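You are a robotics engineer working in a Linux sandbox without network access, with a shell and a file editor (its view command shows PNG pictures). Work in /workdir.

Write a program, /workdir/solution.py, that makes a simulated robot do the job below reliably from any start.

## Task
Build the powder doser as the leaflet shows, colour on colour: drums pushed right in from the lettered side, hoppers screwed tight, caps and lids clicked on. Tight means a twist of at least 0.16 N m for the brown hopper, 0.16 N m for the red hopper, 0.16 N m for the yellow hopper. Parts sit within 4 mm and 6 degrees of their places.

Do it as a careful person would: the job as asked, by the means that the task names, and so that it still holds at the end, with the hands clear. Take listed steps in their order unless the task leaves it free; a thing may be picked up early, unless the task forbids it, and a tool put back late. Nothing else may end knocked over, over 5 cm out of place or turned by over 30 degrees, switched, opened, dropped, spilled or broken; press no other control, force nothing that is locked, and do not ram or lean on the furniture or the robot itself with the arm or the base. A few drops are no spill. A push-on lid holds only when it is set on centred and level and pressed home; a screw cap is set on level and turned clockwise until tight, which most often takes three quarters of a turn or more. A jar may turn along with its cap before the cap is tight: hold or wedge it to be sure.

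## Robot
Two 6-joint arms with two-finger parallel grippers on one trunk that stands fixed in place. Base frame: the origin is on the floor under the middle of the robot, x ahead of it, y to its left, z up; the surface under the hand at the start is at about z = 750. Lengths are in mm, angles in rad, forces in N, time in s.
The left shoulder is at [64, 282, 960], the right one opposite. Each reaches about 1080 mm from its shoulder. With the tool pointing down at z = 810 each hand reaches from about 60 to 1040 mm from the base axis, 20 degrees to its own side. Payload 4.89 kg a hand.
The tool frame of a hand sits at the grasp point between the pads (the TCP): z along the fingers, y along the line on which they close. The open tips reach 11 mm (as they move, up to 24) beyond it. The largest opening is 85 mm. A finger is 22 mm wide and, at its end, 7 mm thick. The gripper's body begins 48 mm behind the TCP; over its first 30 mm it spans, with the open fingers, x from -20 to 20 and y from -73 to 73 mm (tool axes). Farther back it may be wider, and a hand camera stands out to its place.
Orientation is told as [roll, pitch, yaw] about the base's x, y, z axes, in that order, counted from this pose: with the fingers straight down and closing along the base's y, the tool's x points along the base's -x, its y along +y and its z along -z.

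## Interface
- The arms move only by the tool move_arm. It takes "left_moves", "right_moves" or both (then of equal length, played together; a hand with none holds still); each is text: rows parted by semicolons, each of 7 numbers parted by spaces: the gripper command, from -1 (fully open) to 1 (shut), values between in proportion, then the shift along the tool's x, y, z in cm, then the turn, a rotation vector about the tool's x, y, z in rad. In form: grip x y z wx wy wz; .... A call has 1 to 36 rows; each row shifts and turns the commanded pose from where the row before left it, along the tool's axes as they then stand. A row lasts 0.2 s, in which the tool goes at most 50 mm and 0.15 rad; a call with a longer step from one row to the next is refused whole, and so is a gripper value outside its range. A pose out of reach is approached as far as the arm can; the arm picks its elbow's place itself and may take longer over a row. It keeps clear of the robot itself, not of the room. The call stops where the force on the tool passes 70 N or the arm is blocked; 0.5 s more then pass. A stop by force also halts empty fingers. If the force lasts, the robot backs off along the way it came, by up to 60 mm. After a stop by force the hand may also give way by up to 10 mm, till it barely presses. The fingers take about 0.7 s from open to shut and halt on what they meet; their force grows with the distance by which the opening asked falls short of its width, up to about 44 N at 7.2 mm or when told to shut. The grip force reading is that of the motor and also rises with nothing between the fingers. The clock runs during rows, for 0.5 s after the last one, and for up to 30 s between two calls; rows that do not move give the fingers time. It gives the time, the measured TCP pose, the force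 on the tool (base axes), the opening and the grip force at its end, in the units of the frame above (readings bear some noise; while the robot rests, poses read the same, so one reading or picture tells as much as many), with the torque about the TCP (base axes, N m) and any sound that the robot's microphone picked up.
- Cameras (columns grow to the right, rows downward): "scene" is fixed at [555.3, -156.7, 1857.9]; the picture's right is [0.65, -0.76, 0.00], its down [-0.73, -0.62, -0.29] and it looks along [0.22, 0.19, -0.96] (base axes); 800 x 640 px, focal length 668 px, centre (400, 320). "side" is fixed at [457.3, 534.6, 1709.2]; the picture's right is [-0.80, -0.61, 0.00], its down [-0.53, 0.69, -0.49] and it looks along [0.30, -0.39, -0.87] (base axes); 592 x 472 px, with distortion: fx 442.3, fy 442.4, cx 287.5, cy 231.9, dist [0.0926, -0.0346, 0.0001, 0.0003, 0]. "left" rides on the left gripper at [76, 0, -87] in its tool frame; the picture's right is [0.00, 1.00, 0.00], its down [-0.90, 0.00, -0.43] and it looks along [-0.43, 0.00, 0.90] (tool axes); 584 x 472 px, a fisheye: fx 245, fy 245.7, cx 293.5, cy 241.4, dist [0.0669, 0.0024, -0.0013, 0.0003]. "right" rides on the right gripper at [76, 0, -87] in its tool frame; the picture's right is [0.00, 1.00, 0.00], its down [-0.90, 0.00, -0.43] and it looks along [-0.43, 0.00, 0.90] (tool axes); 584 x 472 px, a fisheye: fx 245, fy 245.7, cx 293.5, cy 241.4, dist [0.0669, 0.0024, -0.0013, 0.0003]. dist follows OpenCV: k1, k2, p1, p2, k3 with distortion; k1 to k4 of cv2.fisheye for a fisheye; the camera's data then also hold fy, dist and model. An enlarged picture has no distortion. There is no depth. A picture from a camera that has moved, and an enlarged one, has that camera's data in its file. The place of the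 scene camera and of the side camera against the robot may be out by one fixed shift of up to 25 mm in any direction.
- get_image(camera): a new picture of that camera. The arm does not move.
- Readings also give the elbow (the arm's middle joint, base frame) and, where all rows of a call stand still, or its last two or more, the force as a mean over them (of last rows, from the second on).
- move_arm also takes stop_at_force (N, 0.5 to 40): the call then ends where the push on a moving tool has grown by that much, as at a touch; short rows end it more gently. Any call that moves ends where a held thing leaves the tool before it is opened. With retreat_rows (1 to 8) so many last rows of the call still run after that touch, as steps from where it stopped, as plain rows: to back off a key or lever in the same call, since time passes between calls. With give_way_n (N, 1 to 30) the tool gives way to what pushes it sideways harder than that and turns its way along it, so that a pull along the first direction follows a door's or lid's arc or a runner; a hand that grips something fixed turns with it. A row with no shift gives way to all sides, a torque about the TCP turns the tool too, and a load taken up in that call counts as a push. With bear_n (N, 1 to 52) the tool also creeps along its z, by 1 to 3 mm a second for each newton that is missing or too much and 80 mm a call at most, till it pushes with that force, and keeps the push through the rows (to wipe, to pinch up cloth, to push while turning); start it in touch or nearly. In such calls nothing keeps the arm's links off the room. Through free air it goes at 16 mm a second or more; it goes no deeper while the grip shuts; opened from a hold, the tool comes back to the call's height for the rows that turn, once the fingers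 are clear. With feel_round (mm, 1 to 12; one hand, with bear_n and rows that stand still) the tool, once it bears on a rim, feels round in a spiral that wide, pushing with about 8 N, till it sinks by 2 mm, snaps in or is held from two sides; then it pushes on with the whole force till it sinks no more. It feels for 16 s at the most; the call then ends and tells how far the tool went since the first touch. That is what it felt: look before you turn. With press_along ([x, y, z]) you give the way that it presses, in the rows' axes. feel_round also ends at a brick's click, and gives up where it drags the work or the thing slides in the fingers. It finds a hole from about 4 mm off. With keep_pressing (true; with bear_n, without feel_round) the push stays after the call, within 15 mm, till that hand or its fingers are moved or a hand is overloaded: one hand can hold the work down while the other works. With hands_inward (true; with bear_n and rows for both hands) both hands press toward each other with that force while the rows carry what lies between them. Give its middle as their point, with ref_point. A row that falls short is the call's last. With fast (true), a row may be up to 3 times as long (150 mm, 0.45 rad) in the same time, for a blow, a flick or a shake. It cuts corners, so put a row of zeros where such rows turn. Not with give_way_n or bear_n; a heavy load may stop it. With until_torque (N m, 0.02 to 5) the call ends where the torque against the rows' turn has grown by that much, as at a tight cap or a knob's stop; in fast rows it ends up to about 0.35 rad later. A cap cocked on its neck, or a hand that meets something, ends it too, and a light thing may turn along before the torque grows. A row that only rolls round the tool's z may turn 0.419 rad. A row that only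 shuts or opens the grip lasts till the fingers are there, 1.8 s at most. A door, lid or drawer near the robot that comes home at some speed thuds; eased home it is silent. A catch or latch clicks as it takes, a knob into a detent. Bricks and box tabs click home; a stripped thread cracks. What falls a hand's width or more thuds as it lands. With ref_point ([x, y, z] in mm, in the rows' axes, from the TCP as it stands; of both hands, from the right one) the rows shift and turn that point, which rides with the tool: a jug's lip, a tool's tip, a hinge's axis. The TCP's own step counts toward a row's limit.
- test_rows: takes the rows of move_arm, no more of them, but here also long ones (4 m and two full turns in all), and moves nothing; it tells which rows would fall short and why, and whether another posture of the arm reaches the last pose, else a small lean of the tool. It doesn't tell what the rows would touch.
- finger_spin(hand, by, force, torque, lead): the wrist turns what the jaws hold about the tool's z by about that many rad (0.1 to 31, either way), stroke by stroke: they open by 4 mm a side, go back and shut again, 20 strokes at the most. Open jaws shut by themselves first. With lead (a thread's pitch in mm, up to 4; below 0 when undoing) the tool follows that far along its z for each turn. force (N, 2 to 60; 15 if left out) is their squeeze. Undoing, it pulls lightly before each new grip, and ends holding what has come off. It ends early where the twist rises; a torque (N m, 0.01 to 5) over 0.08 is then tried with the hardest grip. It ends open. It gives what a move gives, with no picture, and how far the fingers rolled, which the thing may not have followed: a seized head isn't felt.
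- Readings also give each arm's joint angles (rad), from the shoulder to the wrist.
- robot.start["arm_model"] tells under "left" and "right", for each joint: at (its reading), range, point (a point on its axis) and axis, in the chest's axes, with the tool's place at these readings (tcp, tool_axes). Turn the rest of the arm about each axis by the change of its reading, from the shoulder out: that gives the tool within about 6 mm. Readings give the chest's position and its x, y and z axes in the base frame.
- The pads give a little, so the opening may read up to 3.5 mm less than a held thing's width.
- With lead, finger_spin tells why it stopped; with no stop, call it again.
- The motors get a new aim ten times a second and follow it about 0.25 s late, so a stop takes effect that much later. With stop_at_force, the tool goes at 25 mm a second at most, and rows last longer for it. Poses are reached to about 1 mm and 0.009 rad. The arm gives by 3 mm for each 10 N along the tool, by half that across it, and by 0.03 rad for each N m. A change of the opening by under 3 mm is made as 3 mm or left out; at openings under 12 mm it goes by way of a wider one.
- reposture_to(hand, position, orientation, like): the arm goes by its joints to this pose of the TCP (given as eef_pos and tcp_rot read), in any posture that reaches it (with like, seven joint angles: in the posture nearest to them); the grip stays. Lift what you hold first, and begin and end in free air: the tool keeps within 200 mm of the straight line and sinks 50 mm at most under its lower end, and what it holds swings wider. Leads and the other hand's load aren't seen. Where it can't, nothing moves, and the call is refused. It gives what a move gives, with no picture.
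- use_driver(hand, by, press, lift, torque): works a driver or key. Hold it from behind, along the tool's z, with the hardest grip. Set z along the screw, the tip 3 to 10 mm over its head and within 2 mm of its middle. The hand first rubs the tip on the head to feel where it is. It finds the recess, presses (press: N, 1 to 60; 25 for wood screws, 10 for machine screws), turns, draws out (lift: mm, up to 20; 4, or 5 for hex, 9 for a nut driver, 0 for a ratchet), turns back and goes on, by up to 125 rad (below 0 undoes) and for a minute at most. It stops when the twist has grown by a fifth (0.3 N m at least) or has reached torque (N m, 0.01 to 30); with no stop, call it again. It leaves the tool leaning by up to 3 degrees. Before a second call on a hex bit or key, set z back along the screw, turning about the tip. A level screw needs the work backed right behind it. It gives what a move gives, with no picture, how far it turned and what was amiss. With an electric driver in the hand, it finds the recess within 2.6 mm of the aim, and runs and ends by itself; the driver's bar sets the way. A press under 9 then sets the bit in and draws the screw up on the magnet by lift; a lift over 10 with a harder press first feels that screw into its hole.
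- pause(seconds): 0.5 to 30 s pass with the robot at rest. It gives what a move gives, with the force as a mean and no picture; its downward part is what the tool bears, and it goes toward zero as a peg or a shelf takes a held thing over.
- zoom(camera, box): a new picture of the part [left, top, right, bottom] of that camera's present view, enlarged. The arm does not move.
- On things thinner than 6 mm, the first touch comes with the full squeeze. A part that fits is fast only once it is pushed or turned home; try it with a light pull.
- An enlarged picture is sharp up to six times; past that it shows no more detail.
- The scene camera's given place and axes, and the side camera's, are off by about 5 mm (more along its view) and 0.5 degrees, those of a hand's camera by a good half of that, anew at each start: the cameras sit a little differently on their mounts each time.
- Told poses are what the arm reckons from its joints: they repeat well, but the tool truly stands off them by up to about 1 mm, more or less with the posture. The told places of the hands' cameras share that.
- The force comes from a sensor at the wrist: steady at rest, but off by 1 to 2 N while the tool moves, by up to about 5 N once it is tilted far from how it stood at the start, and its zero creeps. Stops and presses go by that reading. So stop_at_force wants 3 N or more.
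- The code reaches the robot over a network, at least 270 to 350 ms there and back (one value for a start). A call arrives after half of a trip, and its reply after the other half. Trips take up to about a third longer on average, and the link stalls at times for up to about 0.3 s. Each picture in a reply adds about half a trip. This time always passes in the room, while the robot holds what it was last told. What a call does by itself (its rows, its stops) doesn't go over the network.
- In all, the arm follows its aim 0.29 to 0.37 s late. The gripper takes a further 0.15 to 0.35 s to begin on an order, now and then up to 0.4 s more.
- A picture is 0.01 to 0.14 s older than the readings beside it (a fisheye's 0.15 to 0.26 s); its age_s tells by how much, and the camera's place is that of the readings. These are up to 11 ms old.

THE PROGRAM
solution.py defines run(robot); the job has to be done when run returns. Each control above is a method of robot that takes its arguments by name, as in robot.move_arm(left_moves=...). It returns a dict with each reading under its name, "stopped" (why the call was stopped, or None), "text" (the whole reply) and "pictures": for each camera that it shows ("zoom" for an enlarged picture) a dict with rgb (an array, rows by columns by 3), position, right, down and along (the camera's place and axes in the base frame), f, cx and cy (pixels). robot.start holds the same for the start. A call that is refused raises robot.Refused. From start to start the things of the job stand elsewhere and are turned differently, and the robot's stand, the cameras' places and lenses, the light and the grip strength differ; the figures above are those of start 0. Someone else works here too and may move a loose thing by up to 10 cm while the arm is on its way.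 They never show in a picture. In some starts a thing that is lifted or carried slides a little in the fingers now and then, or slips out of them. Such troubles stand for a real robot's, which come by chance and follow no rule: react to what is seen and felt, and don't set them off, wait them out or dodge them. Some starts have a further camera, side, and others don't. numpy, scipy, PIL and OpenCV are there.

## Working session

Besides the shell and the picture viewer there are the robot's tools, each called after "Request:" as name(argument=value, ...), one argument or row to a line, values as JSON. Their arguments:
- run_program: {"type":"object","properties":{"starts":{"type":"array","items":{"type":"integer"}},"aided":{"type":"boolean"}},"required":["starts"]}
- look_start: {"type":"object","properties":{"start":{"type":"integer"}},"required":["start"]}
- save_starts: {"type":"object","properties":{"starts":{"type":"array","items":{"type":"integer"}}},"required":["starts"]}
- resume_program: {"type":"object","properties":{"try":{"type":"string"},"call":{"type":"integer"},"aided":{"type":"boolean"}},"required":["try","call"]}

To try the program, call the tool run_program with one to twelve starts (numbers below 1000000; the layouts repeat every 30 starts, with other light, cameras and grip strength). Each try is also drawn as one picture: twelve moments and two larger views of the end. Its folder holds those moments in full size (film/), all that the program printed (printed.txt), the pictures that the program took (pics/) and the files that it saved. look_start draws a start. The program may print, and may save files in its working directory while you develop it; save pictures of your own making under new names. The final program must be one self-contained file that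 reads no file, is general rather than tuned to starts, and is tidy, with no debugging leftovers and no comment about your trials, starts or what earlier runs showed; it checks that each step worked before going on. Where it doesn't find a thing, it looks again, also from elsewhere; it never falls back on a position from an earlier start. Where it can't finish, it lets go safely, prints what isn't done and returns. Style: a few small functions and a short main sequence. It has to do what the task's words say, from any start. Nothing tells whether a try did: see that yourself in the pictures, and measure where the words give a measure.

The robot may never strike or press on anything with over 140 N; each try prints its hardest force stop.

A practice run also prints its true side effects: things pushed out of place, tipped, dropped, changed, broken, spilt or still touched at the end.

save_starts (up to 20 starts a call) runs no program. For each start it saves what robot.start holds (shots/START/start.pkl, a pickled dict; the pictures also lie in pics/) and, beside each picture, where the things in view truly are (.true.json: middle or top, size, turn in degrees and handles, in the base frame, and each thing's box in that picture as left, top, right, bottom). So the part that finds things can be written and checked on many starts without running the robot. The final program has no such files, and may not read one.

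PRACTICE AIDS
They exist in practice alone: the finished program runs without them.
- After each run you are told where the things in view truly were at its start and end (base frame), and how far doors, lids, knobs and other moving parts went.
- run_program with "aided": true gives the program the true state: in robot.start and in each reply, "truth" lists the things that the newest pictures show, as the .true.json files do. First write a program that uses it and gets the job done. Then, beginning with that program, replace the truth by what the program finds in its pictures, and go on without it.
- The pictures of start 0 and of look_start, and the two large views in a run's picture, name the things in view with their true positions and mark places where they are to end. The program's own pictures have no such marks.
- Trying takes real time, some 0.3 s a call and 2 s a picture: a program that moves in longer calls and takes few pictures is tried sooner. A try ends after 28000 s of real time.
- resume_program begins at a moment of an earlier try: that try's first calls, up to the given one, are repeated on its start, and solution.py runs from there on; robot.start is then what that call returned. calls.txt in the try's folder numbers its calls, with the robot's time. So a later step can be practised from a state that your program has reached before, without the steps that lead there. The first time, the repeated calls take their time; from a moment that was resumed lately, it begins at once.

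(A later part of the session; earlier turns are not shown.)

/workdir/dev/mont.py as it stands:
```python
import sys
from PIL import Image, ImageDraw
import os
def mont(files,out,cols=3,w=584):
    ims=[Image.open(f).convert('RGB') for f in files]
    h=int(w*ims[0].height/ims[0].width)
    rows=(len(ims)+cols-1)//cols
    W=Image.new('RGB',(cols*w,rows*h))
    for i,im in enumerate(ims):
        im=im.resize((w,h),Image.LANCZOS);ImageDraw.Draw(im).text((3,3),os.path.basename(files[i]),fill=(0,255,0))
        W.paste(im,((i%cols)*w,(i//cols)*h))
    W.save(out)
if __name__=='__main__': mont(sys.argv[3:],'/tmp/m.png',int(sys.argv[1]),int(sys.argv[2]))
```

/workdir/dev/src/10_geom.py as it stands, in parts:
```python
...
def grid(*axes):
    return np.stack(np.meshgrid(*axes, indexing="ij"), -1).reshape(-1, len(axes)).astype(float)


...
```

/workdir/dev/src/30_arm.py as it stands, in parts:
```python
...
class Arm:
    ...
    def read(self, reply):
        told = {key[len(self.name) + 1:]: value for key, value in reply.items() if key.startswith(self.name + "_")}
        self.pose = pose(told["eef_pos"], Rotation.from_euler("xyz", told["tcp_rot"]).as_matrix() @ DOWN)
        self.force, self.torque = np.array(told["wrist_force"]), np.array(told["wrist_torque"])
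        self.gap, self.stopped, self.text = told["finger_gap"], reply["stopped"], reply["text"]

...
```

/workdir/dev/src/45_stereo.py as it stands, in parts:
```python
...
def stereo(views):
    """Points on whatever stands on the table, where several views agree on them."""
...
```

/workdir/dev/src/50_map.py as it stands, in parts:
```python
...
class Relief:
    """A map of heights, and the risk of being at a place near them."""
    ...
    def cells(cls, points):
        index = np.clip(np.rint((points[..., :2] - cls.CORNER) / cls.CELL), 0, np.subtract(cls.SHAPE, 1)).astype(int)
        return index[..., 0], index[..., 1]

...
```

```bash
cd /workdir; cat dev/src/45_stereo.py dev/src/50_map.py; echo ------; cat dev/off.py; echo -----; cat /tmp/e9.py; echo ----; cat /tmp/b.py; cat dev/t_find.py
```

```text
def grain(view):
    """A small copy of a view that keeps only its local contrast, and the power of that."""
    small = cv2.resize(view.image, None, fx=0.25, fy=0.25, interpolation=cv2.INTER_AREA) / view.white
    logs = np.log(small + 0.15).astype(np.float32)
    detail = logs - cv2.GaussianBlur(logs, (0, 0), 2.0)
    power = cv2.blur(np.sum(detail ** 2, -1), (5, 5)) + 0.0008
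    return np.dstack([detail, power]) * cv2.erode(view.free, np.ones((17, 17)), borderValue=1)[2::4, 2::4, None]


def sweep(view, others, grains):
    """Points in a view's pictured edges, at the heights where the other views agree with it."""
    def lens(v, z):
        K = np.array([[v.f, 0, v.centre[0] - 1.5], [0, v.f, v.centre[1] - 1.5], [0, 0, 4]])
        return K @ inv(v.pose)[:3] @ np.array([[1, 0, 0], [0, 1, 0], [0, 0, z], [0, 0, 1]])

    own, heights, scores = grains[view], np.arange(TABLE - 30, TABLE + 280, 5.0), []
    for z in heights:
        seen = [cv2.warpPerspective(grains[v], lens(view, z) @ inv(lens(v, z)), own.shape[1::-1]) for v in others]
        alike = [cv2.blur(cv2.transform(own * s, np.array([[2.0, 2, 2, 0]])), (5, 5)) / (own[..., 3] + s[..., 3] + 1e-4)
                 for s in seen]
        scores.append(np.sort(alike, 0)[-3:].mean(0))
    scores = np.array(scores)
    level, best = scores.argmax(0), scores.max(0)
    rival = np.where(np.abs(np.arange(len(heights))[:, None, None] - level) > 3, scores, 0).max(0)
    slope = sum(np.sum(np.gradient(own[..., :3], axis=k) ** 2, -1) for k in (0, 1))
    rows, columns = np.nonzero((best > 0.4) & (best > rival + 0.1) & (slope > cv2.blur(slope, (5, 5))))
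    rays = np.c_[(np.c_[columns, rows] * 4 + 1.5 - view.centre) / view.f, np.ones(len(rows))] @ view.pose[:3, :3].T
    return view.eye + rays * ((heights[level[rows, columns]] - view.eye[2]) / rays[:, 2])[:, None]


def stereo(views):
    """Points on whatever stands on the table, where several views agree on them."""
    grains = {view: grain(view) for view in views}
    clouds = [sweep(view, sorted(views, key=lambda v: norm(v.eye - view.eye))[1:6], grains) for view in views]
    points = np.vstack(clouds)
    votes = sum(np.isfinite(cKDTree(cloud).query(points, distance_upper_bound=6)[0]) for cloud in clouds if len(cloud))
    points = points[votes >= 2]
    return points[cKDTree(points).query_ball_point(points, 10, return_length=True) >= 14]


# ---------------------------------------------------------------- the table


class Part:
    """One thing of the kit.  Once it is built in, `host` is the part that it sits in or on."""

    def __init__(self, kind, paint):
        self.kind, self.paint, self.solid = kind, paint, kind.solid
        self.pose = self.host = None

    def __str__(self):
        return f"{self.paint} {self.kind.name}" if self.paint in STATIONS else self.kind.name

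    @property
    def middle(self):
        return apply(self.pose, self.solid.middle)

    @property
    def hull(self):
        return apply(self.pose, self.solid.hull)


class Relief:
    """A map of heights, and the risk of being at a place near them."""

    CORNER, CELL, SHAPE = np.array([250.0, -850.0]), 2.0, (550, 850)
    # Room kept sideways, room kept above, and the cost of having less.
    MARGINS = ((2, 1.0, 12.0), (4, 2.5, 1.2), (10, 2.5, 0.4), (20, -25.0, 0.4))

    def __init__(self, heights):
        self.heights = heights

    @classmethod
    def cells(cls, points):
        index = np.clip(np.rint((points[..., :2] - cls.CORNER) / cls.CELL), 0, np.subtract(cls.SHAPE, 1)).astype(int)
        return index[..., 0], index[..., 1]

    @classmethod
    def of(cls, points):
        heights = np.zeros(cls.SHAPE, np.float32)
        np.maximum.at(heights, cls.cells(points), points[:, 2])
        return cls(heights)

    @cache
    def grown(self, radius):
        size = 2 * int(radius / self.CELL) + 1
        shape = cv2.MORPH_ELLIPSE if radius < 25 else cv2.MORPH_RECT
        return cv2.dilate(self.heights, cv2.getStructuringElement(shape, (size, size)))

    def depth(self, points, radius):
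        """How far the deepest of some points lies below the heights within a radius of it."""
        return (self.grown(radius)[self.cells(points)] - points[..., 2]).max(-1)

    def risk(self, points):
        cells, z = self.cells(points), points[..., 2]
        depths = [((self.grown(radius)[cells] - z).max(-1) + room, cost) for radius, room, cost in self.MARGINS]
        return sum(cost * np.clip(depth / 3, 0, 1) for depth, cost in depths) + np.maximum(depths[0][0], 0)


def blanked(view, parts):
    view = view.behind([])
    view.free = view.free.copy()
    for part in parts:
        if view.sees(part.hull[::9]).any():
            view.blank(part.hull[::3])
    return view


def chart(views, parts):
    """The relief of all but the parts, and where the table top is bare."""
    views = [blanked(view, parts) for view in views]
    bare, board = np.zeros((2, *Relief.SHAPE), np.float32)
    for view in views:
        where = Relief.CORNER, Relief.CELL, Relief.SHAPE, TABLE + 6
        colours = view.level(view.image, *where) / (view.white * view.camera.cast).astype(np.float32)
        free = view.level(cv2.erode(view.free, np.ones((5, 5))), *where)
        bare += free * likeness(colours, "white")
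        board += free * likeness(colours, "beech")
    lead = cv2.GaussianBlur(board - bare, (0, 0), 0.7) + 0.03 * cv2.GaussianBlur(board - bare, (0, 0), 8)
    things = cv2.morphologyEx(Relief.of(stereo(views)).heights, cv2.MORPH_CLOSE, np.ones((5, 5)))
    things[things < TABLE + 18] = 0
    tall = np.where(things > TABLE + 70, things, 0)
    hidden = cv2.dilate(tall, np.ones((35, 1)), anchor=(0, 34))
    return np.maximum(np.maximum(things, hidden), TABLE + 10 * (lead > 0)).astype(np.float32), (lead < -0.3) & (things == 0)


------
import glob,json,os,sys,time,pickle
_t=time.time()
for f in sorted(glob.glob('/workdir/dev/src/*.py')): exec(compile(open(f).read(),f,'exec'))
cv2.setNumThreads(1)
np.set_printoptions(suppress=True,linewidth=170,precision=2)
def loadpic(path):
    j=json.load(open(path.replace('.png','.json')));j['rgb']=cv2.imread(path)[...,::-1].copy();return j
def show(T): return '%s %s'%(T[:3,3].round(2),np.degrees(Rotation.from_matrix(T[:3,:3]).as_euler('xyz')).round(1))
class FakeRobot:
    def __init__(s,start): s.start=pickle.load(open(f'/workdir/shots/{start}/start.pkl','rb'))
def truths(start):
    out={}
    for f in glob.glob(f'/workdir/shots/{start}/pics/*.true.json'):
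        for t in json.load(open(f))['things']: out[t['name'],tuple(t['centre'])]=t
    return list(out.values())
def survey_data(start,run='023'):
    r=FakeRobot(start);arms=[Arm(r,n) for n in ('left','right')]
    fs=sorted(glob.glob(f'/workdir/runs/{run}_start{start}/pics/*zoom.png'));assert len(fs)==42
    views=[View(loadpic(f),arms[i//21].camera,85) for i,f in enumerate(fs)]
    return arms,views[:16]+views[21:37],[views[16:21],views[37:42]]
def overlay(items,views,out='/tmp/m.png',cols=3,size=584,around=None,pad=50):
    ims=[]
    for v in views:
        im=np.clip(v.image/(v.white*v.camera.cast)*200,0,255).astype(np.uint8);im[v.free==0]//=2
        A=np.array([[size/im.shape[1],0,0],[0,size/im.shape[1],0]])
        if around is not None:
            c=v.project(around);k=size/2/(pad*v.f/(apply(inv(v.pose),around)[2]));A=np.array([[k,0,size/2-k*c[0]],[0,k,size/2-k*c[1]]])
        im=cv2.warpAffine(im,A,(size,size),flags=cv2.INTER_CUBIC)
        for M,T in items:
            p,t=M.seen_edges(apply(inv(T),v.eye))
            for u in v.project(apply(T,p))@A[:,:2].T+A[:,2]:
                if np.abs(u).max()<5000: cv2.circle(im,tuple(np.rint(u*8).astype(int)),6,(0,255,0),-1,cv2.LINE_AA,3)
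        ims.append(im)
    if out is None: return ims
    sheet(ims,cols,out)
def sheet(ims,cols,out='/tmp/m.png'):
    ims=list(ims)
    while len(ims)%cols: ims.append(ims[0]*0)
    cv2.imwrite(out,np.vstack([np.hstack(ims[i:i+cols]) for i in range(0,len(ims),cols)])[...,::-1])
STARTS=[0,1,2,4,8,9,12,13,14,19]
def set_cast(arms,sv):
    for a in arms:
        c=np.vstack([v.image[::8,::8].reshape(-1,3)/v.white for v in sv if v.camera is a.camera]);c=c[c.min(1)>.6]
        a.camera.cast=np.median(c/c.max(1,keepdims=True),0)
def ready(s):
    arms,sv,cal=survey_data(s);fx=pickle.load(open('/workdir/dev/fixes.pkl','rb'))
    for a in arms: a.camera.fix=fx[s,a.name]
    set_cast(arms,sv);return arms,sv,cal
KN={'plinth':PLINTH,'bridge':BRIDGE,'upright':POST,'cup':CUP,'housing':HOUSING,'drum':DRUM,'cap':CAP,'hopper':HOPPER}
def kind_of(t): return [k for n,k in KN.items() if n in t['name']][0]
def true_pose(t):
    k=kind_of(t);yaw=np.radians(t['yaw']+90);return pose(t['centre'])@turn(Z,yaw)@pose(-k.solid.middle)
def paint_heights(H):
    v=np.interp(H,[748,762,790,860,1030],[0,50,120,190,255]).astype(np.uint8)
    return cv2.applyColorMap(v,cv2.COLORMAP_TURBO)[::-1,::-1,::-1].copy()
KINDS={k.name:k for k in (PLINTH,BRIDGE,POST,CUP,CAP,HOUSING,DRUM,HOPPER,LID)}
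def found_parts(s):
    parts=[]
    for n,c,cnt,f in pickle.load(open(f'/workdir/dev/found/found{s}.pkl','rb')):
        for r,T in f[:cnt]: p=Part(KINDS[n],c);p.pose=T;parts.append(p)
    return parts
-----
import time,os
def looking(arm,point,R,distance):
    return pose(point-R[:3,:3]@(arm.camera.mount[:3,3]+distance*unit(Z+arm.camera.mount[:3,2])),R[:3,:3])
def window(arm,half,up):
    return apply(arm.pose@arm.camera.mount,100*np.array([(half,half-up,1),(-half,-half-up,1)]))
def park(arm): return pose((430,520*arm.side,1050),DOWN)
def run(robot):
    t0=time.time();print('wall',round(t0%1000),os.cpu_count(),os.getcwd())
    arms=[Arm(robot,n) for n in ('left','right')]
    truth=robot.start['truth']
    pl=[t for t in truth if 'plinth' in t['name']][0];P=np.array(pl['centre'],float)
    for a in arms: a.move(park(a))
    n=0
    for a in arms:
        ys=[(a.side*(75+150*k)) for k in range(4)][::-1]
        for x,lean in ((560,0),(690,0),(800,.15),(900,.45)):
            for y in ys:
                g=shift(x,y,1050)@aimed(0,lean,0)
                a.move(g);e=inv(g)@a.pose
                if norm(e[:3,3])>1.5 or a.stopped: print('off',a.name,x,y,e[:3,3].round(1),a.stopped,a.posture(g).strain)
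                a.snap(window(a,.58,.16));n+=1
            ys=ys[::-1]
        for yaw in (0,1.4,.7,-.7,-1.4):
            p=P+[0,60*a.side,8]
            for lean in np.arange(0.35*(abs(yaw)==.7),1,.1):
                g=looking(a,p,aimed(yaw,lean,-.4*a.side),240)
                if a.posture(g).strain<.6: break
            else: print('unreachable',a.name,yaw);continue
            a.move(g);e=inv(g)@a.pose
            if norm(e[:3,3])>1.5 or a.stopped: print('off',a.name,yaw,lean,e[:3,3].round(1),a.stopped,a.posture(g).strain)
            a.snap(window(a,.42,.2));n+=1
        a.move(shift(z=100)@a.pose,park(a))
    print('done',n,round(time.time()-t0))
----
exec(open('/workdir/dev/off.py').read())
ims=[]
for s in map(int,sys.argv[1:]):
    arms,sv,cal=ready(s);parts=found_parts(s);t=time.time();H,bare=chart(sv,parts);print(time.time()-t)
    pickle.dump((H,bare),open(f'/workdir/dev/found/chart{s}.pkl','wb'))
    im=paint_heights(H);im[bare[::-1,::-1]]=90
    P=Relief.of(np.vstack([p.hull for p in parts])).heights[::-1,::-1]>0;im[P]=255;ims.append(im[40:480,60:800])
sheet(ims,2,'/tmp/m%s.png'%sys.argv[1])
exec(open('/workdir/dev/off.py').read())
WANT=[(PLINTH,'slate',1),(BRIDGE,'beech',1),(POST,'beech',2),(CUP,'white',3),(DRUM,'white',3),(CAP,'black',2)]+[(k,c,1) for k in (HOUSING,HOPPER,LID) for c in STATIONS]
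for s in map(int,sys.argv[1:]):
    arms,sv,cal=ready(s);tr=truths(s);res=[];t0=time.time();line=''
    for k,c,n in WANT:
        t=time.time();f=sightings(k,c,sv,(440,-620),(1150,650),n);txt=''
        mine=[x['centre'] for x in tr if kind_of(x) is k and (c not in STATIONS or c in x['name'])]
        def rank(L,p): return ([i for i,(r,T) in enumerate(L) if norm(apply(T,k.solid.middle)-p)<14]+[-1])[0]
        for r,T in f:
            m=apply(T,k.solid.middle);e=[norm(m-x) for x in mine]
            txt+=' %.0f%s'%(r*100,('*' if min(e)<4 else '~' if min(e)<14 else '') if e else '?')
        res+=[(k.name,c,n,f)]
        line+=' | %s%s%s %s'%(k.name[:4],c[0] if c in STATIONS else '',txt,','.join('%d/%d'%(rank(DEBUG[0],p),rank(DEBUG[1],p)) for p in mine))
    print(s,'%.0fs'%(time.time()-t0),line)
    pickle.dump(res,open(f'/tmp/found{s}.pkl','wb'))
```

```bash
cd /workdir; export OMP_NUM_THREADS=1; python - <<'E'
import re
p='dev/src/45_stereo.py';s=open(p).read()
s=s.replace('''def stereo(views):
    """Points on whatever stands on the table, where several views agree on them."""''','''def stereo(views, known):
    """Points on whatever stands on the table, apart from the known points, where several views agree on them."""''')
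s=s.replace('''    points = points[votes >= 2]
    return points[cKDTree(points).query_ball_point(points, 10, return_length=True) >= 14]''','''    flat = [1, 1, 0.4]
    points = points[(votes >= 2) & (cKDTree(known * flat).query(points * flat, distance_upper_bound=9)[0] > 8)]
    tree = cKDTree(points)
    near, far = (tree.query_ball_point(points, radius, return_length=True) for radius in (8, 25))
    return points[(near >= 6) & (far >= 50)]''')
open(p,'w').write(s)
p='dev/src/50_map.py';s=open(p).read()
s=s.replace("stereo(views)","stereo(views, np.vstack([part.hull for part in parts]))")
open(p,'w').write(s)
E
python /tmp/b.py 0 2 9 12
```

```text
7.6149280071258545
7.854395627975464
7.75307297706604
7.38835597038269
```

View /tmp/m0.png

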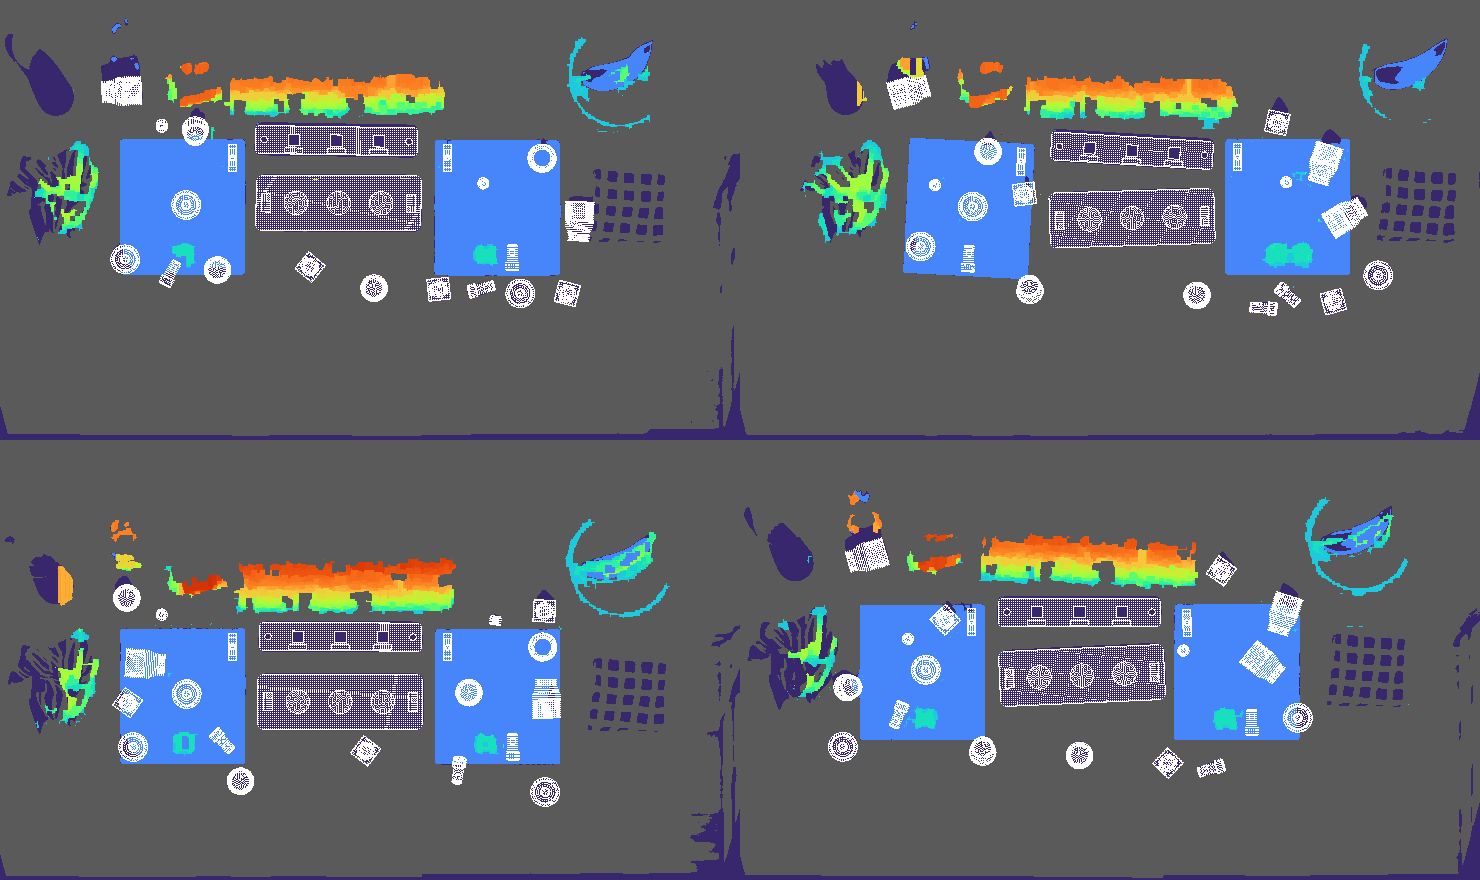

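```bash
cd /workdir; export OMP_NUM_THREADS=1; tail -22 dev/src/50_map.py; python - <<'E'
exec(open('/workdir/dev/off.py').read())
a=np.zeros((60,5),np.float32);a[10,2]=1
print(np.nonzero(cv2.dilate(a,np.ones((35,1)),anchor=(0,34))))
H,b=pickle.load(open('dev/found/chart0.pkl','rb'))
print(H[Relief.cells(grid(np.arange(1000,1300,10),[100]))])
E
python dev/mont.py 4 380 runs/023_start2/pics/*0{08,09,14,15}*zoom.png runs/023_start12/pics/*0{08,09,14,15}*zoom.png; ls runs/023_start2/pics | head -5
```

```text
            view.blank(part.hull[::3])
    return view


def chart(views, parts):
    """The relief of all but the parts, and where the table top is bare."""
    views = [blanked(view, parts) for view in views]
    bare, board = np.zeros((2, *Relief.SHAPE), np.float32)
    for view in views:
        where = Relief.CORNER, Relief.CELL, Relief.SHAPE, TABLE + 6
        colours = view.level(view.image, *where) / (view.white * view.camera.cast).astype(np.float32)
        free = view.level(cv2.erode(view.free, np.ones((5, 5))), *where)
        bare += free * likeness(colours, "white")
        board += free * likeness(colours, "beech")
    lead = cv2.GaussianBlur(board - bare, (0, 0), 0.7) + 0.03 * cv2.GaussianBlur(board - bare, (0, 0), 8)
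    things = cv2.morphologyEx(Relief.of(stereo(views, np.vstack([part.hull for part in parts]))).heights, cv2.MORPH_CLOSE, np.ones((5, 5)))
    things[things < TABLE + 18] = 0
    tall = np.where(things > TABLE + 70, things, 0)
    hidden = cv2.dilate(tall, np.ones((35, 1)), anchor=(0, 34))
    return np.maximum(np.maximum(things, hidden), TABLE + 10 * (lead > 0)).astype(np.float32), (lead < -0.3) & (things == 0)


(array([10, 11, 12, 13, 14, 15, 16, 17, 18, 19, 20, 21, 22, 23, 24, 25, 26, 27, 28, 29, 30, 31, 32, 33, 34, 35, 36, 37, 38, 39, 40, 41, 42, 43, 44]), array([2, 2, 2, 2, 2, 2, 2, 2, 2, 2, 2, 2, 2, 2, 2, 2, 2, 2, 2, 2, 2, 2, 2, 2, 2, 2, 2, 2, 2, 2, 2, 2, 2, 2, 2]))
[750. 750. 750. 750. 785. 785. 805. 825. 825. 860. 865. 865. 865. 865. 865. 865. 865. 860. 750. 750. 750. 750. 750. 750. 750. 750. 750. 750. 750. 750.]
000_left.json
000_left.png
000_right.json
000_right.png
000_scene.jsonTraceback (most recent call last):
  File "/workdir/dev/mont.py", line 13, in <module>
    if __name__=='__main__': mont(sys.argv[3:],'/tmp/m.png',int(sys.argv[1]),int(sys.argv[2]))
                             ~~~~^^^^^^^^^^^^^^^^^^^^^^^^^^^^^^^^^^^^^^^^^^^^^^^^^^^^^^^^^^^^^
  File "/workdir/dev/mont.py", line 5, in mont
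    ims=[Image.open(f).convert('RGB') for f in files]
         ~~~~~~~~~~^^^
    fp = builtins.open(filename, "rb")
FileNotFoundError: [Errno 2] No such file or directory: 'runs/023_start2/pics/*008*zoom.png'
```

```bash
cd /workdir; export OMP_NUM_THREADS=1; A=($(ls runs/023_start2/pics/*zoom.png)); B=($(ls runs/023_start12/pics/*zoom.png)); python dev/mont.py 4 380 ${A[8]} ${A[15]} ${A[14]} ${A[13]} ${B[8]} ${B[15]} ${B[14]} ${B[13]} ${A[29]} ${A[36]} ${A[35]} ${A[33]}; python - <<'E'
import cv2
im=cv2.imread('/tmp/m0.png');print(im.shape)
cv2.imwrite('/tmp/m1.png',cv2.resize(im[0:220,740:1250],None,fx=2.5,fy=2.5,interpolation=cv2.INTER_NEAREST))
E
```

```text
(880, 1480, 3)
```

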